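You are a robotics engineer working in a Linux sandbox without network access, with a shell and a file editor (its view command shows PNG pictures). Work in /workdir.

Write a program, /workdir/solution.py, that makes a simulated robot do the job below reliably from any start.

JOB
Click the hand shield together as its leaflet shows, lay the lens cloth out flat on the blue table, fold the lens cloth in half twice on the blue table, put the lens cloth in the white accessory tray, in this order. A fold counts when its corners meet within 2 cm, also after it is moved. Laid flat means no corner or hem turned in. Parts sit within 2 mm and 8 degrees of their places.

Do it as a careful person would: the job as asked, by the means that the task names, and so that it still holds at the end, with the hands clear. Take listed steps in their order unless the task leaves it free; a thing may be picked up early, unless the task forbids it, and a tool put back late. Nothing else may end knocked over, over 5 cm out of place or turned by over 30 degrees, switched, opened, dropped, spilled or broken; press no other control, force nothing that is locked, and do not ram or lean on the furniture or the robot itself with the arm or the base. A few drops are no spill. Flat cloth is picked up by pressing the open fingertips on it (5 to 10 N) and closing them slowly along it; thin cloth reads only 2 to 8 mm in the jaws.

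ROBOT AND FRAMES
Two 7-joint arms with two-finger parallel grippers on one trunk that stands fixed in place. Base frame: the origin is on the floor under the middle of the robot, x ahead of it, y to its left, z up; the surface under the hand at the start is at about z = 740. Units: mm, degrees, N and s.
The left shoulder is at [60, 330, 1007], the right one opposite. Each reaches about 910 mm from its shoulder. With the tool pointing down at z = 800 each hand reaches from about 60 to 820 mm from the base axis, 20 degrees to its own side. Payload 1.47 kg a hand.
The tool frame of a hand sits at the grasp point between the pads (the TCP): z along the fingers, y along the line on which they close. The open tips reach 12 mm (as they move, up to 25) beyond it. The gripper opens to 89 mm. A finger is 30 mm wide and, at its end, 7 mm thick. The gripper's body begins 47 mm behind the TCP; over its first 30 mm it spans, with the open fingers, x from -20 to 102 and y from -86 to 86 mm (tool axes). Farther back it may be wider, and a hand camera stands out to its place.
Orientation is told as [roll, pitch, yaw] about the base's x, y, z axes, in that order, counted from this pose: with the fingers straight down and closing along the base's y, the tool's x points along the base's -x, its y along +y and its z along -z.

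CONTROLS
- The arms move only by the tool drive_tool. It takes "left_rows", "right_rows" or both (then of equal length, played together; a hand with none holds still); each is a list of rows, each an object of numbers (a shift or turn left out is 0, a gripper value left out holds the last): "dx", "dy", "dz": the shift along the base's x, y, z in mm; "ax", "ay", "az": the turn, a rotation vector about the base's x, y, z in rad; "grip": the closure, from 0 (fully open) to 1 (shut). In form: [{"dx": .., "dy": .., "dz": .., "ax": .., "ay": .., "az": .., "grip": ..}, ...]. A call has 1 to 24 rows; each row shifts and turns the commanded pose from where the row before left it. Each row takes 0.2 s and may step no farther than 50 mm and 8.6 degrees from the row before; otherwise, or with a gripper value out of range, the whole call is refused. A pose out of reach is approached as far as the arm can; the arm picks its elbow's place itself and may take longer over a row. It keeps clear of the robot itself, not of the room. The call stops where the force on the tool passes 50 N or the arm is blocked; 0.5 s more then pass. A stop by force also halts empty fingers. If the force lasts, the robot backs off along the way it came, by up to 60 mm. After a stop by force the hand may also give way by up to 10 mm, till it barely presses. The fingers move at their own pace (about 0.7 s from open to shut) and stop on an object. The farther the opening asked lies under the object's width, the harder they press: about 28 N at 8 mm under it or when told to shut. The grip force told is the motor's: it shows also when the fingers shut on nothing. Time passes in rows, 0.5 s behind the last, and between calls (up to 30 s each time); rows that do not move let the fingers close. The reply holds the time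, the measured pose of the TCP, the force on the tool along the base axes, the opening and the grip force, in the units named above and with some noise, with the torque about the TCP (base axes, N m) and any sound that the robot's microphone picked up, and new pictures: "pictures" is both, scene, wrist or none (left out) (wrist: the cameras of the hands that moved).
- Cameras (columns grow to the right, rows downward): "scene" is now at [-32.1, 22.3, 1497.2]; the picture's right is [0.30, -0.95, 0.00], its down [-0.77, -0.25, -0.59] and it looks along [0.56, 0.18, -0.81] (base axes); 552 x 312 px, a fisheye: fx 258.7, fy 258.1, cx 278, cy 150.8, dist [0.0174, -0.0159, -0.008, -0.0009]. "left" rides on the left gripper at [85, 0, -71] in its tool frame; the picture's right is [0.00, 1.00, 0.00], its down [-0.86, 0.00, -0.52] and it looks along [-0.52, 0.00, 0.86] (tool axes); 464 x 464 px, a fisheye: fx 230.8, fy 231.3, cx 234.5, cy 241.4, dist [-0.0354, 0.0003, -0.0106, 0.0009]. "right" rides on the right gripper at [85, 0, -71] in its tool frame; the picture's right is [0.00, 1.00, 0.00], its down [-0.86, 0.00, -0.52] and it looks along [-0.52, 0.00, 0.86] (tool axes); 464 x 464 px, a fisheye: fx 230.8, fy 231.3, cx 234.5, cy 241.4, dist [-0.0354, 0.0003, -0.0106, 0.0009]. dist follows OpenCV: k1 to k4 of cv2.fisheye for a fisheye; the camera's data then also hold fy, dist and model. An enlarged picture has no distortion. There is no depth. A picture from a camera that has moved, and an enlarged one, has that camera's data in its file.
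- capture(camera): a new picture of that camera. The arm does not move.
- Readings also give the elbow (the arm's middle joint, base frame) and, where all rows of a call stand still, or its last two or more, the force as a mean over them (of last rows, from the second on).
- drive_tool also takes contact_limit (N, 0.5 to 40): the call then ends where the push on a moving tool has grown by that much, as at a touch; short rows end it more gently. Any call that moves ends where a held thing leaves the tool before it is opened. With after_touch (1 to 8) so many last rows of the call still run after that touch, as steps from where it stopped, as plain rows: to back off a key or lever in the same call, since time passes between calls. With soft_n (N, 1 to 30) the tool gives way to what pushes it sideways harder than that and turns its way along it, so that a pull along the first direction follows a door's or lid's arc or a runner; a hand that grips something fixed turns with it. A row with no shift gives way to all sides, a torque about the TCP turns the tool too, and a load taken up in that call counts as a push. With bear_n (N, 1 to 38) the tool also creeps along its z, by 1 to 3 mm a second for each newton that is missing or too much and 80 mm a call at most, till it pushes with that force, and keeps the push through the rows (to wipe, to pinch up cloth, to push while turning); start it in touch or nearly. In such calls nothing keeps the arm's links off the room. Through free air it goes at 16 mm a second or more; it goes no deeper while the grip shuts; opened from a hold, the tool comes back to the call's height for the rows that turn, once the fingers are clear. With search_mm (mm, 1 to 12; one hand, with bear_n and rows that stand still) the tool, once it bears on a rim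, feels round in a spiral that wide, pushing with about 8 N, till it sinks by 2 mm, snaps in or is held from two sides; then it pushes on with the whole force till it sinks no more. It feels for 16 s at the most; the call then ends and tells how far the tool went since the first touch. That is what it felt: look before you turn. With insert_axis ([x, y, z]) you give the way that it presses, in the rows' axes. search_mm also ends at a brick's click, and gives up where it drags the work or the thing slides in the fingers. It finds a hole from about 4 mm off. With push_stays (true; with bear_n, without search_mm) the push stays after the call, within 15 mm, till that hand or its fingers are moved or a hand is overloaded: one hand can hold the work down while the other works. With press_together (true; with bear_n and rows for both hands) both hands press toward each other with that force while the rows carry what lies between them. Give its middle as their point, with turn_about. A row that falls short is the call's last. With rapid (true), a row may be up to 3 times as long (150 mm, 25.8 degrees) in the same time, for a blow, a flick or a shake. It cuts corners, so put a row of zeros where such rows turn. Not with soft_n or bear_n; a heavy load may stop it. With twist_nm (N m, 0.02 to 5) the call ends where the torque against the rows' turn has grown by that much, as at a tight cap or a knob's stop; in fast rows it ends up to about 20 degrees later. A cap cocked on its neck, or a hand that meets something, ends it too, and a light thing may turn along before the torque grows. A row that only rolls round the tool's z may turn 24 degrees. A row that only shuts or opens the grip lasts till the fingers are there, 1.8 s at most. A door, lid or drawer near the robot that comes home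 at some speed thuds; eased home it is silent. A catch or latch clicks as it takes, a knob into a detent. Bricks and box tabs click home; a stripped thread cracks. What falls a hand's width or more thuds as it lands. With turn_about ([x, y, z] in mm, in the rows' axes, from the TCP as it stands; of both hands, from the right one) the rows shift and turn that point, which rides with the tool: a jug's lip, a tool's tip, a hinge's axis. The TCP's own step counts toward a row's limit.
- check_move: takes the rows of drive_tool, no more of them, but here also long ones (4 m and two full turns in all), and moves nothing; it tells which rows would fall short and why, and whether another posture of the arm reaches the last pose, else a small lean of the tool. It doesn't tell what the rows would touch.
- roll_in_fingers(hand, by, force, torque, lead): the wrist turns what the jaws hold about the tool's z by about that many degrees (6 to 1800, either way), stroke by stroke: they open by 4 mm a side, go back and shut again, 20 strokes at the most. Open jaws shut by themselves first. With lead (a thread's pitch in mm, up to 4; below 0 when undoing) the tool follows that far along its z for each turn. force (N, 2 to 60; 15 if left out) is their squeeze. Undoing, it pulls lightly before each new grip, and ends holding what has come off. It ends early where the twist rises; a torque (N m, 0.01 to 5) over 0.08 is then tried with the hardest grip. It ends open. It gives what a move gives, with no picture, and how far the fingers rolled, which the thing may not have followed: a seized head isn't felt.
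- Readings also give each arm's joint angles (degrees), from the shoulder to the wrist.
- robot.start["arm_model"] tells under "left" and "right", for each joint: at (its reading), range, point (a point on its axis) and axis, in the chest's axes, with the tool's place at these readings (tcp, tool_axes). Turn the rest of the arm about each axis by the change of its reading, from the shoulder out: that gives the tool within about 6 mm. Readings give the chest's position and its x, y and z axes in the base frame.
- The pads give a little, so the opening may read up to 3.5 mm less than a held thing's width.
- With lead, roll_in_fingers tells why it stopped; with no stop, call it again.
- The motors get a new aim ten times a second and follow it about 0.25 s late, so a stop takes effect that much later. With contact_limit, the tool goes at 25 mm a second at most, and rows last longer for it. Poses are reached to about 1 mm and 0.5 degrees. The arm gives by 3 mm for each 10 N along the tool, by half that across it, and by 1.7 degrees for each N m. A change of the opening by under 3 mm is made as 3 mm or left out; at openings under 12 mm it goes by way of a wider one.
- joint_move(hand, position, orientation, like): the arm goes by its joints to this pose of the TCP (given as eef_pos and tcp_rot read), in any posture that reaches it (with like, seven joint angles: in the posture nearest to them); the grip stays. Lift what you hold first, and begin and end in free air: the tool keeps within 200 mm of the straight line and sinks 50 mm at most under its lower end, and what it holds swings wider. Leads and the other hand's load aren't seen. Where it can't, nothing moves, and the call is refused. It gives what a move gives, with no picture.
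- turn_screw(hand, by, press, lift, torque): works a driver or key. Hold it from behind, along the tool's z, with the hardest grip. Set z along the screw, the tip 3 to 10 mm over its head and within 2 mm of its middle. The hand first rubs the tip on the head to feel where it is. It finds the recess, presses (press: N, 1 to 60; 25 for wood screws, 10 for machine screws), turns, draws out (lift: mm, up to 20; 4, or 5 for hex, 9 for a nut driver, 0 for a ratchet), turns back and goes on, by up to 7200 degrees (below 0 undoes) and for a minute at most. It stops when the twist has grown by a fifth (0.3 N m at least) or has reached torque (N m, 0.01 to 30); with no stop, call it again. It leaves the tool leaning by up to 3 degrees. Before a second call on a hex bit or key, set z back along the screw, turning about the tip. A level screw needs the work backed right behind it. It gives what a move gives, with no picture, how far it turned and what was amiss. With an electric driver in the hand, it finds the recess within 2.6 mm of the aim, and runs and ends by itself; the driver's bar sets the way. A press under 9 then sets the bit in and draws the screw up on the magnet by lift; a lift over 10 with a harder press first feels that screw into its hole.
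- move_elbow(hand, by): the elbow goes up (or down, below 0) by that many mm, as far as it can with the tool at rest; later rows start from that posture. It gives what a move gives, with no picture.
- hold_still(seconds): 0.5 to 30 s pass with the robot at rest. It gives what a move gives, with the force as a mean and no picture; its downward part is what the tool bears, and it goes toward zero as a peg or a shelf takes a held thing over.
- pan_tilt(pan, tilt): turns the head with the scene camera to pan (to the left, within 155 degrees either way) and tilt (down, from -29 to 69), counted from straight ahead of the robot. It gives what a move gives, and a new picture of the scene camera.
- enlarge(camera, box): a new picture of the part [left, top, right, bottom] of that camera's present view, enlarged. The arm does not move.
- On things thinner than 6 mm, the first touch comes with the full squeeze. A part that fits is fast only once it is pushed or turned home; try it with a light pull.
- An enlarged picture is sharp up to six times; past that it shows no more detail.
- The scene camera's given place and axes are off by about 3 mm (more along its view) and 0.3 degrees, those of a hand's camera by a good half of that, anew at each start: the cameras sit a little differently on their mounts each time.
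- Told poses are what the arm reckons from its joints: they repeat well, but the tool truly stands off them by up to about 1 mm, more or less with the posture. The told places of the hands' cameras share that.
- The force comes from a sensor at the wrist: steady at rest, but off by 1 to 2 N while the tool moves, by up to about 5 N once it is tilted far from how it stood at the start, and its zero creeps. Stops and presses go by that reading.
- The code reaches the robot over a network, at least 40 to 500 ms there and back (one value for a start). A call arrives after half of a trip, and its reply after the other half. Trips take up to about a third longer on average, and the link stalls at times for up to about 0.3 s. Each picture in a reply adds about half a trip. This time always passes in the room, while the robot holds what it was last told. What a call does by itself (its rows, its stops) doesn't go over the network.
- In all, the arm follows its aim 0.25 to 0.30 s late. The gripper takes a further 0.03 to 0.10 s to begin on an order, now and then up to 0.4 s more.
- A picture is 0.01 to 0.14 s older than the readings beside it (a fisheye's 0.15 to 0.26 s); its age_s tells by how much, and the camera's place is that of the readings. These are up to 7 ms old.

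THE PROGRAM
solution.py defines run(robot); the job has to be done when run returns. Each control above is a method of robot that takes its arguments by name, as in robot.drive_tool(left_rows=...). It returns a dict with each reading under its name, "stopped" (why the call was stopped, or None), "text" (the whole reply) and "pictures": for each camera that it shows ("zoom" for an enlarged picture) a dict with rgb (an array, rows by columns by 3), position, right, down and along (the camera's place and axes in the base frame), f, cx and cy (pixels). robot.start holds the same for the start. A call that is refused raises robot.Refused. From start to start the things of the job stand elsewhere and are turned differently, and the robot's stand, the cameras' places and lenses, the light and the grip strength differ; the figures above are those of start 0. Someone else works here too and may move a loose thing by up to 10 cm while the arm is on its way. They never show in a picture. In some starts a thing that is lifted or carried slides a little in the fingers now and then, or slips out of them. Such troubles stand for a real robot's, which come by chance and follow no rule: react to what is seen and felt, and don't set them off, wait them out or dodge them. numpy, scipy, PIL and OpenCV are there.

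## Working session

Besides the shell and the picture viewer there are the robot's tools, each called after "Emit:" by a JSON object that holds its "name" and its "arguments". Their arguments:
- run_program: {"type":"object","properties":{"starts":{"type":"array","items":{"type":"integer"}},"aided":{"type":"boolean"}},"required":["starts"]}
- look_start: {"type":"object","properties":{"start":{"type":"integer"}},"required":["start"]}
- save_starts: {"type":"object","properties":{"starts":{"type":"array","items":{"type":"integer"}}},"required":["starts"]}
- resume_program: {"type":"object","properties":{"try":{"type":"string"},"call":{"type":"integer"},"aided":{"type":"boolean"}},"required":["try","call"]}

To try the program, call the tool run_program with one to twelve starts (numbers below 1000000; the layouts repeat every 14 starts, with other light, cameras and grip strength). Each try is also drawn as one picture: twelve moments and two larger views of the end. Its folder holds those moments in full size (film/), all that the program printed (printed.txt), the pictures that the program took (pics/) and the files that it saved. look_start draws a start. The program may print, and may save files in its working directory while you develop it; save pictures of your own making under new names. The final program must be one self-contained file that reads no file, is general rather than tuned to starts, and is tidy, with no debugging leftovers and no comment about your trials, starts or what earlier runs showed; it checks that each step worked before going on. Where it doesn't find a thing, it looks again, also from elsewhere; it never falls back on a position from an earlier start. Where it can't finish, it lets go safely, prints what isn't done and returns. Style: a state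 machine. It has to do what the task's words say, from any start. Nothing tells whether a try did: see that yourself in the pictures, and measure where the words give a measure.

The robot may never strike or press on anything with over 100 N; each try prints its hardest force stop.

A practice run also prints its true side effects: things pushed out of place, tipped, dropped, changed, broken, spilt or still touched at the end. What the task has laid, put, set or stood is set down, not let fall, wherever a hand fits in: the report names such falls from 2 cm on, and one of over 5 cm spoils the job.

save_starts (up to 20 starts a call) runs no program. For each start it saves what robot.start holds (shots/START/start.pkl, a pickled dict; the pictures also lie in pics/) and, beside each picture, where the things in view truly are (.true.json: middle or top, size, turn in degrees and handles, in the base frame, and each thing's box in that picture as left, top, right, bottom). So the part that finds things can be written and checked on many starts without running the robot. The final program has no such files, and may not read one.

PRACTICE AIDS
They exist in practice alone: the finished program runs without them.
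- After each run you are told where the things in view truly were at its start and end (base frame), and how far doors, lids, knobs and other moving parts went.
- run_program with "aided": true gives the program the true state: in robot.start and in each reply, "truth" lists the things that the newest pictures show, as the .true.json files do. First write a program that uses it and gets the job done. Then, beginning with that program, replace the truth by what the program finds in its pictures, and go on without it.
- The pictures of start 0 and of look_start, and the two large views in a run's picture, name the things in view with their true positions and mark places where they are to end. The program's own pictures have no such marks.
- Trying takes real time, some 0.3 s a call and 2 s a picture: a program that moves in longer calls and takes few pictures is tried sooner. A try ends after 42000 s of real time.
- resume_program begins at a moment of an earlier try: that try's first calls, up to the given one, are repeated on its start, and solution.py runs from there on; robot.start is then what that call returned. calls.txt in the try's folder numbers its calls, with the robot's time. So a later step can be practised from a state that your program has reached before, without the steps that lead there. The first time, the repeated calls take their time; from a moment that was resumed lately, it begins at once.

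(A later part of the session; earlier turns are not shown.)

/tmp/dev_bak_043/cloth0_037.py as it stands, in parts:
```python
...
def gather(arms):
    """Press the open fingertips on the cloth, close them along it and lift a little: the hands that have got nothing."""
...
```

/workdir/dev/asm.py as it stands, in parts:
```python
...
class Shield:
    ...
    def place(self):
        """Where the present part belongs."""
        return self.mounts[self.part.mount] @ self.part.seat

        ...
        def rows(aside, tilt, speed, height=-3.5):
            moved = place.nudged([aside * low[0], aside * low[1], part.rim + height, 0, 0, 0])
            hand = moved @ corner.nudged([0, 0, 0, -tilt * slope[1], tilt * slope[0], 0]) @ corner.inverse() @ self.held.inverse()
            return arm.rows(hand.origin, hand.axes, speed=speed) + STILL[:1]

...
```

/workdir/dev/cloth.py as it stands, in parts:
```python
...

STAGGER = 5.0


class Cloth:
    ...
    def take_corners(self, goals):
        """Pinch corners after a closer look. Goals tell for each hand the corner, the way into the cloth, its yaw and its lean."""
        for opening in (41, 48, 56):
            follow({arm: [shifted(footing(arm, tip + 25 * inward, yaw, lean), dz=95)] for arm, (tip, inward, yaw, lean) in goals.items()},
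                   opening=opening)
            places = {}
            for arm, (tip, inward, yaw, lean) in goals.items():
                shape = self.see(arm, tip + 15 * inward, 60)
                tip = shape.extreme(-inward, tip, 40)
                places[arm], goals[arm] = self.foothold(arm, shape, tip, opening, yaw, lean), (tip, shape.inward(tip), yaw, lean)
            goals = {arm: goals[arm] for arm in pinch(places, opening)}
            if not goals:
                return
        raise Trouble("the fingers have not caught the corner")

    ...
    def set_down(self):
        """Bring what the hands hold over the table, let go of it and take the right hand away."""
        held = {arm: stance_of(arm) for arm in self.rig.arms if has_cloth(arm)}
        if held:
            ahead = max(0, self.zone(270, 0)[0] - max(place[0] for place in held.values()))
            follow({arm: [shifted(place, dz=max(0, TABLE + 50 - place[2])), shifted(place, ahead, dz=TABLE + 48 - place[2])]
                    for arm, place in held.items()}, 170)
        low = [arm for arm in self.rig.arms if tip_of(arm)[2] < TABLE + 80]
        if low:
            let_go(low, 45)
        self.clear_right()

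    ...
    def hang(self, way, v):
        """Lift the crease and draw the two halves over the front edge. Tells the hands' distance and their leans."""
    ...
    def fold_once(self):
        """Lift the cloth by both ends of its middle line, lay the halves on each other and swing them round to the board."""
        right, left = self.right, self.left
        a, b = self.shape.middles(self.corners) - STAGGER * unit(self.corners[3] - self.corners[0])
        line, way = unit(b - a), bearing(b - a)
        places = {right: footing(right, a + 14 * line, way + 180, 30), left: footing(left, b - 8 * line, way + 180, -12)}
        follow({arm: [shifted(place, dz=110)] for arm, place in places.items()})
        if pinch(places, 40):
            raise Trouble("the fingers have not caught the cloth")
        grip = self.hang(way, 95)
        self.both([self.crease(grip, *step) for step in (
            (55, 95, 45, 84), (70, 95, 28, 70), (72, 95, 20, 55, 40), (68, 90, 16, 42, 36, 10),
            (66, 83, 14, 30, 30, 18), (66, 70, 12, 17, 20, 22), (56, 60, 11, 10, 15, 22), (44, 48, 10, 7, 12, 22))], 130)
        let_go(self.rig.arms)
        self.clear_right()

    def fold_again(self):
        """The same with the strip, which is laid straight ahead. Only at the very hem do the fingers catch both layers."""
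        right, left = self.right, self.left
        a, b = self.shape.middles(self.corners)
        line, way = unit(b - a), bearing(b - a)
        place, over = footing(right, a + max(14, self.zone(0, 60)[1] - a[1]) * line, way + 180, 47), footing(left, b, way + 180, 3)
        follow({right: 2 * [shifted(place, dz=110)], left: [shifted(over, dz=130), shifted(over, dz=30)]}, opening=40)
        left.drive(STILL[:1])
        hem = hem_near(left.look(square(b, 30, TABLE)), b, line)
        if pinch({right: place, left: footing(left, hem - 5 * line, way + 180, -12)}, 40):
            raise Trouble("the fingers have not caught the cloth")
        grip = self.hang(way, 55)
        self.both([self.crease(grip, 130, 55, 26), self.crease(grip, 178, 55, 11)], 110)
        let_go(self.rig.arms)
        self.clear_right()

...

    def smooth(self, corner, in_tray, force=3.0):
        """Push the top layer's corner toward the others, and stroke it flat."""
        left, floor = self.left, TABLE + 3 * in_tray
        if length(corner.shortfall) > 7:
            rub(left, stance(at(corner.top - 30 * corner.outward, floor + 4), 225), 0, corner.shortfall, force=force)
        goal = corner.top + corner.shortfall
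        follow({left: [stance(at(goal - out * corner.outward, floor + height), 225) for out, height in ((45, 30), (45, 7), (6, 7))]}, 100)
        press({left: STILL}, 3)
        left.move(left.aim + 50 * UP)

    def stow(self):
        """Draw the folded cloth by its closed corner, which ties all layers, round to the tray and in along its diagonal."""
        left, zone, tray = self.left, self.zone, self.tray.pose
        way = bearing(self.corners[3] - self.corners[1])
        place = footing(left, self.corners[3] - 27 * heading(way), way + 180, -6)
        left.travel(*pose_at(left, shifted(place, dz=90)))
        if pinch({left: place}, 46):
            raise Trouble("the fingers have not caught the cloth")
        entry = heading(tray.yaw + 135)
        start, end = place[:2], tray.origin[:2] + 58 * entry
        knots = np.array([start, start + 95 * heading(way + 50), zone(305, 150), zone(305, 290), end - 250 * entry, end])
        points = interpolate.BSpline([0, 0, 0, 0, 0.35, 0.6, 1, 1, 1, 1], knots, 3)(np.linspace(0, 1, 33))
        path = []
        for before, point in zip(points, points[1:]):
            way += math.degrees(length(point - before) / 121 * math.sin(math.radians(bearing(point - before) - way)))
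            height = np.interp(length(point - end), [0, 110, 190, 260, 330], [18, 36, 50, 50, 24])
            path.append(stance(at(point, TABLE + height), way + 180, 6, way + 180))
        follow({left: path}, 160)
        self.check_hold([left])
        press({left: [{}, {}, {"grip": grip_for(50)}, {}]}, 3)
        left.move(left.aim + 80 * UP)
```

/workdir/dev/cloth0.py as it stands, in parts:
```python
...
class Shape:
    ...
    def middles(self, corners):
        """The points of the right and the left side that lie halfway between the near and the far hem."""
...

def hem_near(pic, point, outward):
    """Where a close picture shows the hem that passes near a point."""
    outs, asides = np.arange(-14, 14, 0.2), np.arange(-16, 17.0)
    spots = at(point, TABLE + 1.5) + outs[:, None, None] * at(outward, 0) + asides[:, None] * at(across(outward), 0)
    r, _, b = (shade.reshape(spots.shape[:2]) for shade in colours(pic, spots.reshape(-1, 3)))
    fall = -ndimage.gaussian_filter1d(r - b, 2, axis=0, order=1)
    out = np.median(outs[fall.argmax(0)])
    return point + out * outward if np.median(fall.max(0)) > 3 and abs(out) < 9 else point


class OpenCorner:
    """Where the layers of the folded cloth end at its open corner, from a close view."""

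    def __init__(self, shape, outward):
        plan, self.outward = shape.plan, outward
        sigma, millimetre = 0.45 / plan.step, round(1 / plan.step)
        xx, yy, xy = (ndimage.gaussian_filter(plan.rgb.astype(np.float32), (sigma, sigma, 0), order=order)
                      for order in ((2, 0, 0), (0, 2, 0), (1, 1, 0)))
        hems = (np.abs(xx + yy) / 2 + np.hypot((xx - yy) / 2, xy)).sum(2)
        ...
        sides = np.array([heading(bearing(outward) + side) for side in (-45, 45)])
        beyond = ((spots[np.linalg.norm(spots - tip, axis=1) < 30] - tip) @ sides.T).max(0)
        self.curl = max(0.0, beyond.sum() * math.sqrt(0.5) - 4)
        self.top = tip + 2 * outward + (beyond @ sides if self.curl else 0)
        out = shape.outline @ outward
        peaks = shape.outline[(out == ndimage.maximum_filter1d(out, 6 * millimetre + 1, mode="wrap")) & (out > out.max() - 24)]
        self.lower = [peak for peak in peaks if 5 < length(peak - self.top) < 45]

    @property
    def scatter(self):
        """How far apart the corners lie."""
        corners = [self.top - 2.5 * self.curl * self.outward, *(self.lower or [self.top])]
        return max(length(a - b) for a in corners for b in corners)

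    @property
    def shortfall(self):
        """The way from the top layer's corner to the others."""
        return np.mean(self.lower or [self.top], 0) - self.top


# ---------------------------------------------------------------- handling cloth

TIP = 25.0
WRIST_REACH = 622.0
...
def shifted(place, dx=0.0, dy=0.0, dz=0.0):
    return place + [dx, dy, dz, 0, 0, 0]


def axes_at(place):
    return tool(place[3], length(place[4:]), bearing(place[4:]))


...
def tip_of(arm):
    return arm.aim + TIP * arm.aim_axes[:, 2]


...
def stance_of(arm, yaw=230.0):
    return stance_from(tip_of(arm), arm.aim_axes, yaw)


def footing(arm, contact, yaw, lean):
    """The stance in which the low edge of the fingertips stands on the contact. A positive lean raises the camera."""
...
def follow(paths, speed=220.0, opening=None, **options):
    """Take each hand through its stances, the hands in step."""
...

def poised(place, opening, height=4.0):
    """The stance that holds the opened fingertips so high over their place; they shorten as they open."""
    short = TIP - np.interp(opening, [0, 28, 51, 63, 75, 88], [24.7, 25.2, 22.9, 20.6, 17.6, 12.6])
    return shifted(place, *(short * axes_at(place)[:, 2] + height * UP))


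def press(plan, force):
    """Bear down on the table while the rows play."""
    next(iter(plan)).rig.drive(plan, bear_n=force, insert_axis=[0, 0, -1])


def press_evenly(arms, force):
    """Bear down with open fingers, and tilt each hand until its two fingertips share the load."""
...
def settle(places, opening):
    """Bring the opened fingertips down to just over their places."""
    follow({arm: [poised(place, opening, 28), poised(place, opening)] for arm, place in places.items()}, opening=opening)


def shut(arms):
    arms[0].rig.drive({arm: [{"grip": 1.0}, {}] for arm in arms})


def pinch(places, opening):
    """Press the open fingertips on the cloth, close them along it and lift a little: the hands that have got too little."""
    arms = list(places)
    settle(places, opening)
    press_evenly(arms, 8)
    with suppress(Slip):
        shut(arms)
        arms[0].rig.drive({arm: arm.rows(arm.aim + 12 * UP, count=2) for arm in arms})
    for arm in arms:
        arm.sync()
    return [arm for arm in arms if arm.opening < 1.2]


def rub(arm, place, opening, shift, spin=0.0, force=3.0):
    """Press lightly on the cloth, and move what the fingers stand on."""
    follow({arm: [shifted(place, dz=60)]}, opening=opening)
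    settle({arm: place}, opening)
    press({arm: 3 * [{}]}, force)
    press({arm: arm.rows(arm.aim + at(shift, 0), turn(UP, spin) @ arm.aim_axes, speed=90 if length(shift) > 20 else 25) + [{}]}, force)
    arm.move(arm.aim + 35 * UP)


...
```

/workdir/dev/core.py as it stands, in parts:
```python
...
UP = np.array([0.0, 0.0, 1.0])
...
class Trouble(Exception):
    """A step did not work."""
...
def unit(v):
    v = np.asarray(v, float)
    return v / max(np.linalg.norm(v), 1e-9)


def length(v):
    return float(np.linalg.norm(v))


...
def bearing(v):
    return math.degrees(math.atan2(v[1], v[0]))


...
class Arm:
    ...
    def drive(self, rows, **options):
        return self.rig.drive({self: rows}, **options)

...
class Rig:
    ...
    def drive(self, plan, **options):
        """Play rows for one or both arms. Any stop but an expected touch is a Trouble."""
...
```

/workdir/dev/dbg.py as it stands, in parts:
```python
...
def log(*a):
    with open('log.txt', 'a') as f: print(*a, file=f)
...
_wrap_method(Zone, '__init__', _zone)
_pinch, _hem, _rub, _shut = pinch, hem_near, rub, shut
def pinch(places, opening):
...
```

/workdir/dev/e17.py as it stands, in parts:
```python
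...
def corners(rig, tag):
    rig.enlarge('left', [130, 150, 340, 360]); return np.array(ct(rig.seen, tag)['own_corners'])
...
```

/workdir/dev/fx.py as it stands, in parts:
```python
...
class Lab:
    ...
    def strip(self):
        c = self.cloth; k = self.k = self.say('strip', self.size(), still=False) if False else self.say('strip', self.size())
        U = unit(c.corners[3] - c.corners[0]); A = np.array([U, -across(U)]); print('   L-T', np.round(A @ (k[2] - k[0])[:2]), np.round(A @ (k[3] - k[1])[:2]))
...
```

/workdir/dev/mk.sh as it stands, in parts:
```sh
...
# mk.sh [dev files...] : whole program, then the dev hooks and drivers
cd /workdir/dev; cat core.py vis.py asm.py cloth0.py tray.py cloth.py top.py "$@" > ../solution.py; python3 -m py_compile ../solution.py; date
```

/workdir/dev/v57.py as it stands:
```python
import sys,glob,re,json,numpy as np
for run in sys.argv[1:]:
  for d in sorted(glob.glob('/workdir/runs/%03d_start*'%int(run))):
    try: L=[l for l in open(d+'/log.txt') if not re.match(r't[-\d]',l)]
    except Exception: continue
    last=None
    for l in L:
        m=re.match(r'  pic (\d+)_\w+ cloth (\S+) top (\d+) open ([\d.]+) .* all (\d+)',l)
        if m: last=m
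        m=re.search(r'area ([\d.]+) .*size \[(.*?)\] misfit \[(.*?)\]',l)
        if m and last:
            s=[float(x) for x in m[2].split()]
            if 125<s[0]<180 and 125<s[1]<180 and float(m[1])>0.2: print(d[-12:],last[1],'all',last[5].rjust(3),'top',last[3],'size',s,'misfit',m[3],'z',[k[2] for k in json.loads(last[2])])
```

Emit:
{"name": "resume_program", "arguments": {"try": "048_start148", "call": 146, "aided": true}}

```text
start 148: the program ran to its end; ended at 288 s after 20 calls; force stops 0; side effects: hs tray was pushed out of place; picture: runs/057_start148/film.png
truly, at the start (base frame, mm): clear cover glass middle [690.0, -138.0, 759.0], turned -90.0 degrees; dark green filter glass middle [610.0, -138.0, 759.0], turned -90.0 degrees; clear cover glass middle [530.0, -138.0, 759.0], turned -90.0 degrees; yellow glass retainer middle [448.0, -138.0, 756.0], turned -90.0 degrees; black shield grip middle [434.0, 55.0, 771.0], turned 0.0 degrees; lens cloth middle [574.0, 271.0, 760.0], its own corners [[549.0, 383.0, 741.0], [624.0, 298.0, 742.0], [525.0, 169.0, 755.0], [575.0, 186.0, 791.0]], 21% lying open; blue table top [720.0, 340.0, 740.0], turned -90.0 degrees; white accessory tray top [552.0, 615.0, 744.0], turned -71.0 degrees; short kitting board middle [570.0, -20.0, 749.0], turned -90.0 degrees; hand shield middle [604.0, 58.0, 766.0], turned -90.0 degrees
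truly, at the end (base frame, mm): clear cover glass middle [690.0, -138.0, 759.0], turned -90.0 degrees; dark green filter glass middle [610.0, -138.0, 759.0], turned -90.0 degrees; clear cover glass middle [530.0, -138.0, 759.0], turned -90.0 degrees; yellow glass retainer middle [448.0, -138.0, 756.0], turned -90.0 degrees; black shield grip middle [434.0, 55.0, 771.0], turned 0.0 degrees; lens cloth middle [514.0, 279.0, 743.0], its own corners [[449.0, 350.0, 741.0], [451.0, 352.0, 743.0], [443.0, 351.0, 742.0], [444.0, 347.0, 741.0]], 26% lying open; blue table top [720.0, 340.0, 740.0], turned -90.0 degrees; white accessory tray top [501.0, 685.0, 744.0], turned -90.0 degrees; hand shield middle [604.0, 58.0, 766.0], turned -90.0 degrees; short kitting board middle [570.0, -20.0, 749.0], turned -90.0 degrees; shield leaflet middle [873.0, 232.0, 873.0], turned -88.0 degrees; white accessory tray middle [501.0, 685.0, 755.0], turned -90.0 degrees
strip t252 [[6,178,1],[297,196,18],[1,175,1],[294,206,1]] all 297 [300. 148.   6.] [10.  3.  3.]
   L-T [-5. -2.] [-2. 10.]
{'o': 80}
down w 81.0/3 81.0/3 T in 0 -0  L in 1 -0 v [0 1 0 0] F [-0.2 -1.2  8.1] [-1.2 -1.2  8.6] t261.2
36 w 35.5/0 36.3/1 T in 23 19  L in 23 20 v [2 5 2 3] F [1.6 1.5 7. ] [-0.2 -0.1  8.2] t263.6
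9 w 8.1/5 10.7/10 T in 36 28  L in 35 30 v [2 3 2 1] F [1.5 0.5 8.4] [-2.7 -1.   8. ] t266.6
shut w 7.8/5 3.7/12 T in 47 29  L in 40 28 v [ 5  3  4 -1] F [1.4 1.1 4.4] [-0.6 -0.5  2.3] t274.0
up w 3.0/27 3.7/12 T in 51 36  L in 44 33 v [ 7  2  7 -2] F [ 0.2  0.5 -0.5] [-0.6 -0.6 -0.8] t275.2
laid t286 [[81,181,3],[77,178,1],[72,179,2],[73,175,1]] all 10 3.0 3.3
packet t288 [[79,180,3],[77,178,1],[71,179,2],[72,175,1]] all 9
```

Emit:
{"name": "resume_program", "arguments": {"try": "048_start148", "call": 146, "aided": true}}

```text
start 148: the program ran to its end; ended at 288 s after 20 calls; force stops 0; side effects: hs tray was pushed out of place; picture: runs/058_start148/film.png
truly, at the start (base frame, mm): clear cover glass middle [690.0, -138.0, 759.0], turned -90.0 degrees; dark green filter glass middle [610.0, -138.0, 759.0], turned -90.0 degrees; clear cover glass middle [530.0, -138.0, 759.0], turned -90.0 degrees; yellow glass retainer middle [448.0, -138.0, 756.0], turned -90.0 degrees; black shield grip middle [434.0, 55.0, 771.0], turned 0.0 degrees; lens cloth middle [574.0, 271.0, 760.0], its own corners [[549.0, 383.0, 741.0], [624.0, 298.0, 742.0], [525.0, 169.0, 755.0], [575.0, 186.0, 791.0]], 21% lying open; blue table top [720.0, 340.0, 740.0], turned -90.0 degrees; white accessory tray top [552.0, 615.0, 744.0], turned -71.0 degrees; short kitting board middle [570.0, -20.0, 749.0], turned -90.0 degrees; hand shield middle [604.0, 58.0, 766.0], turned -90.0 degrees
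truly, at the end (base frame, mm): clear cover glass middle [690.0, -138.0, 759.0], turned -90.0 degrees; dark green filter glass middle [610.0, -138.0, 759.0], turned -90.0 degrees; clear cover glass middle [530.0, -138.0, 759.0], turned -90.0 degrees; yellow glass retainer middle [448.0, -138.0, 756.0], turned -90.0 degrees; black shield grip middle [434.0, 55.0, 771.0], turned 0.0 degrees; lens cloth middle [510.0, 273.0, 743.0], its own corners [[437.0, 337.0, 741.0], [443.0, 345.0, 741.0], [431.0, 339.0, 741.0], [429.0, 326.0, 741.0]], 27% lying open; blue table top [720.0, 340.0, 740.0], turned -90.0 degrees; white accessory tray top [501.0, 685.0, 744.0], turned -90.0 degrees; hand shield middle [604.0, 58.0, 766.0], turned -90.0 degrees; short kitting board middle [570.0, -20.0, 749.0], turned -90.0 degrees; shield leaflet middle [873.0, 232.0, 873.0], turned -88.0 degrees; white accessory tray middle [501.0, 685.0, 755.0], turned -90.0 degrees
strip t252 [[6,178,1],[297,196,18],[1,175,1],[294,206,1]] all 297 [300. 148.   6.] [10.  3.  3.]
   L-T [-5. -2.] [-2. 10.]
{'o': 88}
down w 88.8/3 89.2/3 T in 1 -0  L in 1 -0 v [1 0 1 0] F [-0.5 -1.3  7.8] [-0.8 -1.   7.2] t261.8
36 w 35.9/2 36.3/1 T in 31 22  L in 30 24 v [7 4 7 2] F [-0.9  1.2  8. ] [0.7 0.1 7.2] t264.4
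9 w 8.5/10 11.8/10 T in 41 33  L in 38 36 v [4 2 3 1] F [-0.9  0.7  7.8] [-0.5 -0.2  7.6] t267.1
shut w 7.8/9 10.7/26 T in 43 34  L in 38 36 v [4 4 2 1] F [-0.1  1.5  4.9] [ 0.  -1.1  2.8] t273.7
up w 3.3/28 10.7/26 T in 44 31  L in 41 30 v [-2 -7 -5 -9] F [ 0.2  1.  -0.6] [-0.6 -1.  -0.8] t275.4
laid t285 [[71,173,2],[65,165,1],[58,167,1],[57,154,1]] all 24 3.3 10.7
packet t288 [[71,173,1],[65,165,1],[59,167,1],[57,154,1]] all 24
```

```bash
cd /workdir/runs; for r in 056 057 058; do echo $r $(stat -c '%w' ${r}_start148 | cut -c12-19) $(stat -c '%y' ${r}_start148/printed.txt | cut -c12-19); done; cd /workdir/dev; cat tray.py; cat t21.py | head -80
```

```text
056 22:58:52 23:05:16
057 23:06:29 23:13:19
058 23:14:02 23:18:49
# ---------------------------------------------------------------- the tray and the free part of the table

def unblue(rgb):
    r, _, b = shades(rgb)
    return np.minimum(r - b, 0)


def blue(rgb):
    r, g, b = shades(rgb)
    return (b > 1.25 * r + 4) & (b > g)


def white(rgb):
    high, low = shades(rgb).max(0), shades(rgb).min(0)
    return (high - low < 0.2 * high) & (high > 90)


TRAY = Model("white tray", unblue, [slab(220, 220, 0, 30)])


class Zone:
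    """The free part of the table: u counts from a finger's width inside its front edge, v from the left edge of the board."""

    def __init__(self, arm, shell):
        guess = shell.mean(0)[:2] + [-234, 114]
        for offset in ((140, 170), (110, 110), (150, 240)):
            plan = Plan(look_over(arm, guess + offset, 350), guess + [130, 120], 250, TABLE, 2.0)
            free = biggest(ndimage.binary_opening((blue(plan.rgb) | yellow(plan.rgb)) & plan.seen, iterations=2))
            if free.sum() * plan.step ** 2 > 70000:
                front = np.median(plan.x[free.argmax(0), 0][free.sum(0) > 100])
                beside = free.any(1) & (np.abs(plan.x[:, 0] - front - 200) < 140)
                edge_y = np.percentile(plan.y[0, free.argmax(1)][beside], 60)
                self.origin = np.array([front + 7, max(edge_y - 2, shell[:, 1].max() + 5)])
                if length(self.origin - guess) < 130:
                    return
        raise Trouble("the free part of the table is not in sight")

    def __call__(self, u, v, height=None):
        return self.origin + [u, v] if height is None else at(self.origin + [u, v], TABLE + height)


class Tray:
    """The tray stands close to the cloth, so it is slid aside by its rim while the cloth is spread."""

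    def __init__(self, rig, zone):
        self.arm, self.zone = rig.left, zone
        self.home = self.pose = None
        self.aside = level(zone(130, 512), TABLE, 0)

    def find(self):
        """Measure where the tray stands, and give the picture."""
        guess = self.zone(190, 440) if self.pose is None else self.pose.origin[:2]
        for offset in ((0, -40), (-40, 40), (20, -130)):
            pic = look_over(self.arm, guess + offset, 330)
            plan = Plan(pic, self.zone(230, 450), (228, 260), TABLE + 22, 2.0)
            off_leaflet = (plan.x < self.zone(375, 0)[0]) | (plan.y > self.zone(0, 330)[1])
            mask = biggest(ndimage.binary_opening(white(plan.rgb) & plan.seen & off_leaflet))
            if hull(mask).sum() * plan.step ** 2 > 30000:
                corners = oblong(plan, mask)
                rough = level(corners.mean(0), TABLE, wrap(bearing(corners[1] - corners[0]), 90))
                pose, share = TRAY.fit(pic, rough, reaches=(14, 8, 6))
                if share > 0.6:
                    self.pose = pose
                    return pic
        raise Trouble("the tray is not in sight")

    def stands_at(self, goal):
        return length(self.pose.origin - goal.origin) < 12 and abs(wrap(self.pose.yaw - goal.yaw, 90)) < 7

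    def slide_to(self, goal):
        """Take the tray by its right rim and slide it until it is seen to stand at the goal."""
        arm = self.arm
        for _ in range(4):
            self.find()
            if self.stands_at(goal):
                self.home = self.home or self.pose
                return
            grasp, release = (Pose(pose([0, -107.5, 38]), tool(pose.yaw + 180)) for pose in (self.pose, goal))
            arm.travel(grasp.origin + 90 * UP, grasp.axes, 36)
            arm.move(grasp.origin + 32 * UP)
            if not arm.feel(grasp.origin, 6.0):
                arm.move(opening=0)
            if 1.5 < arm.opening < 15:
                self.home = self.home or self.pose
                arm.move(release.origin, release.axes, speed=120)
                self.pose = goal
            arm.drive(arm.rows(opening=30) + arm.rows(arm.aim + 85 * UP))
        raise Trouble("the tray does not slide to its place")

    def distance(self, points):
        """How far points lie outside the tray's rim, or inside it if below zero."""
        return np.abs((points - self.pose.origin[:2]) @ self.pose.axes[:2, :2]).max(-1) - TRAY.size[0] / 2


import sys, pickle; sys.path.insert(0,'/workdir'); sys.path.insert(0,'/workdir/dev')
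import fake; from fake import *
S.corner_shot = S.peek
POLY = {}
def _plan(self, pic, centre, half, z, step=1.0):
    self.pic, self.z, self.step = pic, z, step; half = np.broadcast_to(half, 2); self.origin = np.asarray(centre[:2], float) - half
    i, j = np.mgrid[:int(2 * half[0] / step) + 1, :int(2 * half[1] / step) + 1]
    self.x, self.y = self.origin[0] + i * step, self.origin[1] + j * step; self.seen = np.ones(i.shape, bool)
    self.rgb = np.zeros(i.shape + (3,), np.uint8); self.rgb[:] = (90, 140, 210)
    cv2.fillPoly(self.rgb, [np.round(self.cell(np.array(POLY['p'], float) + POLY['o'])).astype(np.int32)], (230, 200, 60)); self.rgb += np.random.randint(0, 3, self.rgb.shape).astype(np.uint8)
S.Plan.__init__ = _plan
S.hem_near = lambda pic, p, w: p
S.Tray.find = lambda self: S.look_over(self.arm, self.pose.origin[:2] + [0, -40], 330)
def sq(u, v, d, w, a): return [np.array([u, v]) + i * d / 2 * heading(a) + j * w / 2 * heading(a + 90) for i, j in ((-1, -1), (-1, 1), (1, 1), (1, -1))]
only = sys.argv[2:]
for k in map(int, sys.argv[1].split(',')):
    f = Fake(k); f.grip = 2.0; f.o = np.r_[ZONES[k], 740]; rig = S.Rig(f); rig.note(f.reply()); rig.left.sync(); rig.right.sync()
    z = S.Zone.__new__(S.Zone); z.origin = POLY['o'] = S.SEEN['o'] = np.array(ZONES[k], float); T = S.Tray(rig, z); C = S.Cloth(rig, z, T)
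    print('==== layout', k); rig.right.park()
    def step(name, poly, fn):
        if only and name not in only: return
        print('--', name)
        if poly is not None: POLY['p'] = poly; f.quiet = True; C.survey(); f.quiet = False
        fn()
    T.pose = level(z(265, 400), 740, -20); f.quiet = bool(only); T.slide_to(T.aside); f.quiet = False
    step('round', sq(140, 130, 90, 180, 10), lambda: (C.trail(False, None), POLY.update(p=[(25, 45), (150, 40), (260, 100), (130, 120)]), rig.left.move(rig.left.aim + [130, 100, 90]), C.take_tail(),
         POLY.update(p=[(300, 25), (300, 280), (60, 160)]), C.take_next_corner(), C.spread()))
    for comb in (False,):
        step('lay', sq(170, 160, 250, 280, -8), lambda: C.lay_back(comb))
    step('slide', sq(115, 180, 226, 290, 5), lambda: (print(C.spread_out, C.overhangs, C.placed), C.slide()))
    step('turn', sq(165, 175, 290, 265, 0), C.turn_round)
    step('fold1', sq(168, 182, 293, 293, 3), lambda: (print(C.flat, C.placed), C.fold_once()))
    step('refold', sq(160, 100, 296, 148, 7), C.refold)
    for how in ('V29', 'V30', 'V62'): step('catch', sq(160, 100, 296, 148, 7), lambda: (S.catch(C, how), S.let_go(rig.arms), C.clear_right()))
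    def tidy(t): c = C.open_corner(t); c.lower = [c.top + [-12, 5]]; C.smooth(c, t)
    step('tidy', sq(123, 95, 150, 152, 0), lambda: tidy(False))
    def intray(): POLY['p'] = sq(130, 512, 150, 152, 0); C.stowed; tidy(True)
    step('intray', None, intray)
    POLY['bare'] = [0, 6]; step('fold2', sq(160, 100, 300, 148, 7), lambda: (print(C.halved), C.fold_again()))
    step('stow', sq(123, 95, 150, 152, 0), lambda: (print(C.quartered), C.stow(), T.slide_to(level(z(265, 460), 740, 20))))
```

```bash
cd /workdir; grep -h "K \(packet\|corner\|smoothed\|stowed\)" runs/044_start*/log.txt | cut -c1-190 | head -60; python3 dev/v57.py 2>&1 | tail -40 | cut -c1-170
```

```text
  K packet [[59, 123, 6], [51, 130, 1], [47, 175, 1], [46, 170, 1]] all 54 {'ok': True}
  K corner [[59, 123, 6], [51, 130, 1], [47, 175, 1], [46, 170, 1]] all 54 {'tray': False, 'scatter': 0.0, 'curl': 0.0, 'short': [0.0, 0.0]}
  K stowed [[198, 487, 11], [210, 482, 5], [215, 437, 5], [217, 443, 5]] all 53 {'ok': True}
  K corner [[198, 487, 11], [210, 482, 5], [215, 437, 5], [217, 443, 5]] all 53 {'tray': True, 'scatter': 5.8, 'curl': 0.0, 'short': [2.4, 5.2]}
  K packet [[56, 150, 10], [61, 148, 1], [54, 160, 1], [53, 159, 1]] all 14 {'ok': True}
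  K corner [[56, 150, 10], [61, 148, 1], [54, 160, 1], [53, 159, 1]] all 14 {'tray': False, 'scatter': 14.1, 'curl': 0.0, 'short': [-6.7, 12.3]}
  K smoothed [[54, 162, 8], [59, 154, 1], [51, 165, 2], [51, 164, 1]] all 14 {'force': 3.0}
  K corner [[54, 162, 8], [59, 154, 1], [51, 165, 2], [51, 164, 1]] all 14 {'tray': False, 'scatter': 8.2, 'curl': 0.0, 'short': [-5.8, 5.7]}
  K stowed [[193, 436, 12], [196, 434, 5], [198, 435, 7], [199, 434, 6]] all 9 {'ok': True}
  K corner [[193, 436, 12], [196, 434, 5], [198, 435, 7], [199, 434, 6]] all 9 {'tray': True, 'scatter': 10.0, 'curl': 0.0, 'short': [8.6, -5.1]}
  K packet [[82, 194, 12], [81, 189, 1], [70, 193, 3], [75, 178, 1]] all 21 {'ok': True}
  K corner [[82, 194, 12], [81, 189, 1], [70, 193, 3], [75, 178, 1]] all 21 {'tray': False, 'scatter': 15.9, 'curl': 0.0, 'short': [-15.6, 2.9]}
  K smoothed [[66, 196, 8], [72, 190, 1], [61, 194, 4], [66, 179, 1]] all 18 {'force': 3.0}
  K corner [[66, 196, 8], [72, 190, 1], [61, 194, 4], [66, 179, 1]] all 18 {'tray': False, 'scatter': 6.6, 'curl': 0.0, 'short': [-6.6, 0.5]}
  K stowed [[216, 461, 11], [215, 459, 5], [224, 460, 5], [218, 467, 5]] all 10 {'ok': True}
  K corner [[216, 461, 11], [215, 459, 5], [224, 460, 5], [218, 467, 5]] all 10 {'tray': True, 'scatter': 11.4, 'curl': 0.0, 'short': [11.1, -2.6]}
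  K packet [[51, 87, 10], [50, 134, 1], [40, 166, 1], [75, 201, 4]] all 117 {'ok': False}
  K packet [[53, 170, 17], [70, 145, 8], [61, 174, 15], [40, 153, 16]] all 32 {'ok': True}
  K corner [[53, 170, 17], [70, 145, 8], [61, 174, 15], [40, 153, 16]] all 32 {'tray': False, 'scatter': 31.8, 'curl': np.float64(1.4), 'short': [3.5, -2.4]}
  K smoothed [[29, 188, 9], [56, 162, 5], [43, 191, 9], [23, 170, 11]] all 38 {'force': 1.5}
  K corner [[29, 188, 9], [56, 162, 5], [43, 191, 9], [23, 170, 11]] all 38 {'tray': False, 'scatter': 15.9, 'curl': 0.0, 'short': [-3.7, -15.5]}
  K smoothed [[29, 188, 8], [56, 162, 4], [43, 191, 7], [23, 171, 10]] all 38 {'force': 1.5}
  K corner [[29, 188, 8], [56, 162, 4], [43, 191, 7], [23, 171, 10]] all 38 {'tray': False, 'scatter': 23.1, 'curl': 0.0, 'short': [5.0, -6.6]}
  K stowed [[192, 439, 20], [173, 465, 11], [179, 434, 17], [203, 453, 23]] all 34 {'ok': True}
  K corner [[192, 439, 20], [173, 465, 11], [179, 434, 17], [203, 453, 23]] all 34 {'tray': True, 'scatter': 39.7, 'curl': 0.0, 'short': [5.1, 11.2]}
  K smoothed [[214, 426, 18], [188, 453, 9], [197, 422, 16], [220, 441, 19]] all 39 {'force': 1.5}
  K corner [[214, 426, 18], [188, 453, 9], [197, 422, 16], [220, 441, 19]] all 39 {'tray': True, 'scatter': 18.1, 'curl': 0.0, 'short': [-13.1, -3.8]}
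  K smoothed [[213, 410, 12], [191, 444, 8], [197, 410, 12], [223, 429, 15]] all 41 {'force': 1.5}
  K corner [[213, 410, 12], [191, 444, 8], [197, 410, 12], [223, 429, 15]] all 41 {'tray': True, 'scatter': 0.0, 'curl': 0.0, 'short': [0.0, 0.0]}
```

```bash
cd /workdir; grep -v '^t[0-9]' runs/044_start159/log.txt | grep -n -B22 -A8 "69\|stop\|force" | cut -c1-170 | head -70; grep -n "^t[0-9].*\(passed\|over\|blocked\)" runs/044_start159/log.txt | cut -c1-420 | head
```

```text
1-== PREPARE t0
2-calib left [ 0.2 -0.9 -0.4] [1.   1.02 1.07]
3-calib right [-2.3  1.1  2.4] [1.03 1.   1.  ]
4:  pic 001_survey cover[690,-138,759]y-90t0 green[610,-138,759]y-90t0 cover[530,-138,759]y-90t0 glass[419,-192,756]y33t0 shield[434,55,771]y0t0 shield[604,58,766]y-90t0
5-    fit red shell [610.5  59.  753. ] yaw 180.0 moved [-3.13 -0.95  0.  ] [ 0.  0. -0.] share 0.90
6-    fit red shell [602.8  59.  753. ] yaw -0.0 moved [-4.64  0.96  0.  ] [ 0.  0. -0.] share 0.99
7-    fit window holder [555.5  59.  753. ] yaw -90.0 moved [ 0.01 -9.05  0.  ] [0. 0. 0.] share 0.01
8-    fit grip socket [651.7  51.7 753. ] yaw 180.0 moved [12.86  7.25  0.  ] [0. 0. 0.] share 0.18
9-    fit window holder [647.2  58.6 753. ] yaw 90.0 moved [-0.35  1.62  0.  ] [0. 0. 0.] share 0.72
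10-    fit grip socket [549.9  58.8 753. ] yaw -0.0 moved [ 1.13 -0.22  0.  ] [0. 0. 0.] share 0.88
11-== MAKE_ROOM t18
12-  pic 002___init__ cloth [[563,451,1],[623,362,2],[509,255,1],[557,278,20]] top 61 open 0.20 pairs 107 56 | 156 174 all 203
--
27-  pic 007_take_tail cloth [[50,70,1],[87,25,1],[224,92,77],[244,61,48]] top 123 open 0.25 pairs 58 46 | 170 199 all 199
28-  pic 008_take_corners cloth [[50,70,1],[87,25,1],[224,92,77],[244,61,48]] top 123 open 0.25 pairs 58 46 | 170 199 all 199
29-  even r 5/6N -2/7N
30-  shut 6.2s r=4.4/6
31-  pinch 41 r[ 76 133]=2.4/28
32-  ct comb cloth [[249,1,19],[156,106,1],[289,202,39],[313,144,25]] top 76 open 0.26 pairs 141 64 | 168 156 all 205
33-  pic 009_survey cloth [[249,0,20],[156,106,1],[406,177,1],[378,155,1]] top 52 open 0.32 pairs 142 35 | 259 202 all 259
34-  shape t112 area 0.34
35-  pic 010_take_corners cloth [[253,-14,103],[193,23,1],[406,179,1],[387,148,1]] top 138 open 0.25 pairs 123 36 | 264 233 all 266
36-  even l -28/0N -30/-0N -29/-0N
37-  shut 1.8s l=0.0/16
38-  pinch 41 l[237  46]=0.0/16
39-  pic 011_take_corners cloth [[262,-19,120],[201,13,1],[407,178,1],[389,144,1]] top 155 open 0.24 pairs 137 38 | 263 238 all 272
40-  even l -87/1N -86/2N -49/2N
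41-  shut 1.7s l=0.0/21
42-  pinch 48 l[257  43]=0.0/21
43-  pic 012_take_corners cloth [[267,-25,111],[200,13,3],[407,178,1],[389,144,1]] top 146 open 0.25 pairs 132 38 | 264 235 all 270
44-  even l -32/6N -38/6N -42/6N
45-  shut 1.8s l=0.0/21
46-  pinch 56 l[263  47]=0.0/21
47-!! the fingers have not caught the corner
48-== FREE_CLOTH t152
49:!! stopped in row 4 (right hand): the arm was blocked (hand on the other arm); the commanded pose is now the measured one
50-== FREE_CLOTH t154
51:!! stopped in row 5 (right hand): the arm was blocked (hand on the other arm); the commanded pose is now the measured one
52-== FREE_CLOTH t160
53:!! stopped in row 5 (right hand): the arm was blocked (hand on the other arm); the commanded pose is now the measured one
54-== FREE_CLOTH t163
55:!! stopped in row 5 (right hand): the arm was blocked (hand on the other arm); the commanded pose is now the measured one
56-== FREE_CLOTH t165
57:!! stopped in row 4 (left hand): the force on the tool passed its limit at 69 N (the readings are from after the stop) (hand on the other arm); the comma
58-== FREE_CLOTH t167
59-== JUDGE_CLOTH t171
60-  pic 013_survey cloth [[274,24,4],[200,14,9],[407,178,1],[389,144,1]] top 66 open 0.28 pairs 74 38 | 264 166 all 264
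61-  shape t178 area 0.31 rect [[208,26],[358,210],[461,126],[311,-58]] size [133. 237. -39.] misfit [70. 61. 29.]
62-== SPREAD_CLOTH t178
63-  even l -13/7N -7/8N 5/7N
64-  shut 6.2s l=3.7/6
65-  pinch 42 l[372 215]=3.1/6
66:  ct trail cloth [[-23,56,-83],[-26,110,-42],[169,77,41],[105,74,16]] top 88 open 0.22 pairs 67 68 | 214 162 all 229
67:  pic 014_take_tail cloth [[-23,56,-83],[-26,110,-42],[169,77,41],[105,74,15]] top 88 open 0.22 pairs 67 69 | 214 162 all 229
68-  pic 015_take_tail cloth [[-36,56,-17],[-6,117,6],[194,90,77],[144,94,30]] top 123 open 0.25 pairs 71 68 | 213 189 all 250
69-  pic 016_take_tail cloth [[16,59,1],[49,123,7],[219,103,113],[176,116,56]] top 159 open 0.23 pairs 72 72 | 201 178 all 235
70-  pic 017_take_corners cloth [[16,59,1],[49,123,7],[219,104,113],[176,116,56]] top 159 open 0.23 pairs 72 72 | 201 178 all 236
71-  even r 1/8N
72-  shut 6.3s r=2.4/8
73-  pinch 41 r[47 77]=2.4/6
74-  ct comb cloth [[275,17,45],[282,73,40],[262,253,32],[267,194,27]] top 83 open 0.20 pairs 56 59 | 181 178 all 236
75-  pic 018_survey cloth [[275,16,45],[286,71,37],[295,262,1],[288,191,2]] top 59 open 0.24 pairs 56 71 | 194 180 all 250
--
98-  pic 022_take_tail cloth [[118,-15,14],[168,53,1],[256,95,16],[239,144,65]] top 96 open 0.16 pairs 85 71 | 98 206 all 206
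99-  pic 023_take_tail cloth [[149,-14,15],[181,65,2],[265,121,16],[248,170,66]] top 96 open 0.17 pairs 86 72 | 101 215 all 215
100-  pic 024_take_tail cloth [[174,0,19],[194,81,5],[274,146,15],[257,196,65]] top 96 open 0.17 pairs 84 72 | 103 217 all 217
101-  pic 025_take_tail cloth [[194,16,26],[211,97,3],[284,171,15],[267,222,65]] top 96 open 0.17 pairs 85 73 | 104 222 all 222
102-  pic 026_take_tail cloth [[181,61,33],[228,117,4],[294,196,15],[276,249,65]] top 96 open 0.17 pairs 78 75 | 103 213 all 213
103-!! no corner trails within reach
104-== FREE_CLOTH t350
112:t154.1 l [595.7,225.8,829.1] [-3.3,10.9,178.0] F[-1.7,0.4,0.6] T[-0.01,-0.07,-0.07] w0.0/21.5 J[76,48,-71,115,56,48,-25] r [669.7,184.1,846.1] [-2.4,27.7,-125.1] F[1.1,-0.2,-1.0] T[0.03,-0.08,-0.01] w2.4/27.7 J[42,60,-9,55,26,41,-31] stopped in row 4 (right hand): the arm was blocked (hand on the other  
116:t160.1 l [589.7,207.8,836.1] [-1.1,14.2,174.7] F[-0.6,-1.8,0.4] T[0.19,-0.03,0.06] w0.0/21.2 J[79,44,-71,119,59,44,-30] r [668.9,154.9,824.9] [-2.2,23.2,-129.2] F[0.1,-1.1,-1.6] T[0.12,-0.05,0.02] w44.9/0.0 J[42,59,-10,58,23,42,-27] stopped in row 5 (right hand): the arm was blocked (hand on the other  
119:t162.6 l [587.1,197.2,844.7] [0.1,16.1,173.2] F[-0.1,-0.8,-0.5] T[0.06,-0.01,0.02] w0.0/21.5 J[82,42,-72,121,60,42,-32] r [660.2,140.6,835.4] [-1.1,19.0,-130.7] F[0.2,-1.9,-1.2] T[0.23,0.02,0.05] w44.9/0.0 J[43,56,-12,60,20,46,-22] stopped in row 5 (right hand): the arm was blocked (hand on the other  
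122:t165.0 l [585.1,188.7,854.3] [1.0,18.3,171.6] F[0.1,-0.7,-0.7] T[0.04,-0.01,0.01] w0.0/20.9 J[84,39,-73,122,61,39,-34] r [652.2,124.4,846.0] [0.4,14.1,-132.7] F[0.5,-1.5,0.2] T[0.16,0.07,0.04] w44.9/0.1 J[44,55,-13,59,16,53,-17] stopped in row 5 (right hand): the arm was blocked (hand on the other  
125:t166.7 l [578.9,176.2,859.7] [1.3,19.2,169.6] F[7.1,10.4,-6.2] T[-0.27,0.39,0.38] w0.0/0.1 J[87,37,-73,123,61,38,-35] r [623.5,83.3,873.7] [-0.1,12.7,-135.0] F[-5.2,-11.4,7.7] T[0.68,0.24,1.24] w45.2/0.5 J[45,42,-14,76,15,50,-17] stopped in row 4 (left hand): the force on the tool passed its limit a 
```

```bash
cd /workdir/dev; cp cloth.py cloth_058.py; cp cloth0.py cloth0_058.py; python3 - <<'EOF'
import re
s = open('cloth0.py').read()
# drop hem_near
a = s.index('def hem_near'); b = s.index('class OpenCorner'); s = s[:a] + s[b:]
s = s.replace('''def poised(place, opening, height=4.0):
    """The stance that holds the opened fingertips so high over their place; they shorten as they open."""
    short = TIP - np.interp(opening, [0, 28, 51, 63, 75, 88], [24.7, 25.2, 22.9, 20.6, 17.6, 12.6])
    return shifted(place, *(short * axes_at(place)[:, 2] + height * UP))
''', '''def shortening(opening):
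    """How far the fingertips draw back as they open."""
    return TIP - np.interp(opening, [0, 28, 51, 63, 75, 88], [24.7, 25.2, 22.9, 20.6, 17.6, 12.6])


def poised(place, opening, height=4.0):
    """The stance that holds the opened fingertips so high over their place."""
    return shifted(place, *(shortening(opening) * axes_at(place)[:, 2] + height * UP))
''')
s = s.replace('''def pinch(places, opening):
    """Press the open fingertips on the cloth, close them along it and lift a little: the hands that have got too little."""
    arms = list(places)
    settle(places, opening)
    press_evenly(arms, 8)
    with suppress(Slip):
        shut(arms)
''', '''def gather(arms, opening):
    """Close wide open fingertips along the cloth step by step, which raises all its layers in one tall ridge."""
    for wide, narrow in ((opening, 36), (36, 9)):
        widths = np.linspace(wide, narrow, round((wide - narrow) / 7) + 1)
        steps = list(zip(widths[1:], np.diff(shortening(widths))))
        press({arm: [arm.rows(arm.aim + back * arm.aim_axes[:, 2], opening=width)[0] for width, back in steps] + [{}] for arm in arms}, 8)
    arms[0].rig.drive({arm: arm.rows(arm.aim + 3.5 * UP) for arm in arms})


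def pinch(places, opening):
    """Press the open fingertips on the cloth, close them along it and lift a little: the hands that have got too little."""
    arms = list(places)
    settle(places, opening)
    press_evenly(arms, 8)
    with suppress(Slip):
        if opening > 60:
            gather(arms, opening)
        shut(arms)
''')
a = s.index('''
    @property
    def shortfall'''); b = s.index('''

# ---------------------------------------------------------------- handling cloth''')
s = s[:a] + s[b:]
open('cloth0.py', 'w').write(s)

s = open('cloth.py').read()
s = s.replace('''STAGGER = 5.0

''', '').replace(" - STAGGER * unit(self.corners[3] - self.corners[0])", "")
a = s.index('    def fold_again'); b = s.index('        grip = self.hang(way, 55)')
s = s[:a] + '''    def fold_again(self, opening=76):
        """The same with the strip, which is laid straight ahead. It takes a wide grasp to catch both of its layers."""
        right, left = self.right, self.left
        a, b = self.shape.middles(self.corners)
        line, way = unit(b - a), bearing(b - a)
        places = {right: footing(right, a + max(14, self.zone(0, 60)[1] - a[1]) * line, way + 180, 47),
                  left: footing(left, b - 9 * line, way + 180, -12)}
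        follow({arm: [shifted(place, dz=110)] for arm, place in places.items()}, opening=opening)
        if pinch(places, opening):
            raise Trouble("the fingers have not caught the cloth")
''' + s[b:]
a = s.index('    def smooth'); b = s.index('    def stow(self)'); s = s[:a] + s[b:]
s = s.replace('''            goals = {arm: goals[arm] for arm in pinch(places, opening)}
''', '''                if length(places[arm][:2] - tip_of(self.left if arm is self.right else self.right)[:2]) < 110:
                    raise Trouble("the corner lies too close to the other hand")
            goals = {arm: goals[arm] for arm in pinch(places, opening)}
''')
s = s.replace('''        if held:
            ahead''', '''        if self.left not in held and self.span < 220:
            follow({self.left: [shifted(stance_of(self.left), dy=220 - self.span, dz=20)]}, 120)
        if held:
            ahead''')
open('cloth.py', 'w').write(s)

s = open('dbg.py').read()
s = s.replace("_pinch, _hem, _rub, _shut = pinch, hem_near, rub, shut", "_pinch, _rub, _shut = pinch, rub, shut")
a = s.index('def hem_near'); b = s.index('def rub(arm'); s = s[:a] + s[b:]
open('dbg.py', 'w').write(s)
EOF
head -8 cloth.py; grep -n "def rub" -A9 cloth0.py; grep -n "rub(" cloth.py; python3 - <<'EOF'
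# distances between the two hands' tips at pinches of take_corners in earlier batches
import re, glob, numpy as np
D=[]
for f in sorted(glob.glob('/workdir/runs/04[0-4]_start*/log.txt')):
    pos={}
    for l in open(f):
        if l.startswith('t'):
            for m in re.finditer(r' ([lr]) \[([-\d.,]+)\]', l): pos[m[1]]=np.array(eval(m[2]))
        elif l.startswith('  pinch') and re.match(r'  pinch (41|48|56)', l):
            D.append((round(float(np.linalg.norm((pos['l']-pos['r'])[:2]))), round(pos['l'][2]-740), round(pos['r'][2]-740), f.split('/')[-2], l.strip()))
D.sort(); print(len(D)); [print(d) for d in D[:16]]
EOF
```

```text
# ---------------------------------------------------------------- the lens cloth


class Cloth:
    """Spreading the lens cloth, folding it and drawing it into the tray."""

    def __init__(self, rig, zone, tray):
        self.rig, self.zone, self.tray, self.left, self.right = rig, zone, tray, rig.left, rig.right
299:def rub(arm, place, opening, shift, spin=0.0, force=3.0):
300-    """Press lightly on the cloth, and move what the fingers stand on."""
301-    follow({arm: [shifted(place, dz=60)]}, opening=opening)
302-    settle({arm: place}, opening)
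303-    press({arm: 3 * [{}]}, force)
304-    press({arm: arm.rows(arm.aim + at(shift, 0), turn(UP, spin) @ arm.aim_axes, speed=90 if length(shift) > 20 else 25) + [{}]}, force)
305-    arm.move(arm.aim + 35 * UP)
306-
307-
308-def let_go(arms, opening=26.0):
285:        rub(self.left, stance(at(contact, TABLE), 180 + slant), 70, shift + math.radians(slant) * across(contact - centre), -slant)
364
(68, 60, 160, '044_start159', 'pinch 41 l[237  46]=0.0/16')
(78, 105, 164, '044_start159', 'pinch 48 l[257  43]=0.0/21')
(79, 105, 164, '044_start159', 'pinch 56 l[263  47]=0.0/21')
(85, 34, 155, '041_start141', 'pinch 41 l[212  57]=2.3/3')
(88, 35, 155, '040_start133', 'pinch 41 l[213  66]=2.4')
(91, 37, 146, '041_start146', 'pinch 41 l[198  48]=2.8/6')
(108, 34, 145, '040_start126', 'pinch 41 l[227 107]=1.9')
(118, 33, 145, '044_start157', 'pinch 48 l[214 107]=2.4/7')
(120, 35, 144, '044_start157', 'pinch 41 l[228 118]=1.6/29')
(132, 34, 145, '044_start157', 'pinch 41 l[219 128]=0.0/22')
(133, 35, 146, '044_start154', 'pinch 41 l[228 132]=2.0/24')
(141, 121, 34, '040_start133', 'pinch 41 r[126  91]=2.4')
(143, 33, 155, '044_start152', 'pinch 41 l[235 155]=1.7/25')
(147, 121, 33, '041_start147', 'pinch 41 r[90 60]=1.5/28')
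(149, 122, 33, '044_start156', 'pinch 41 r[82 65]=2.0/28')
(152, 122, 33, '044_start159', 'pinch 41 r[ 76 133]=2.4/28')
```

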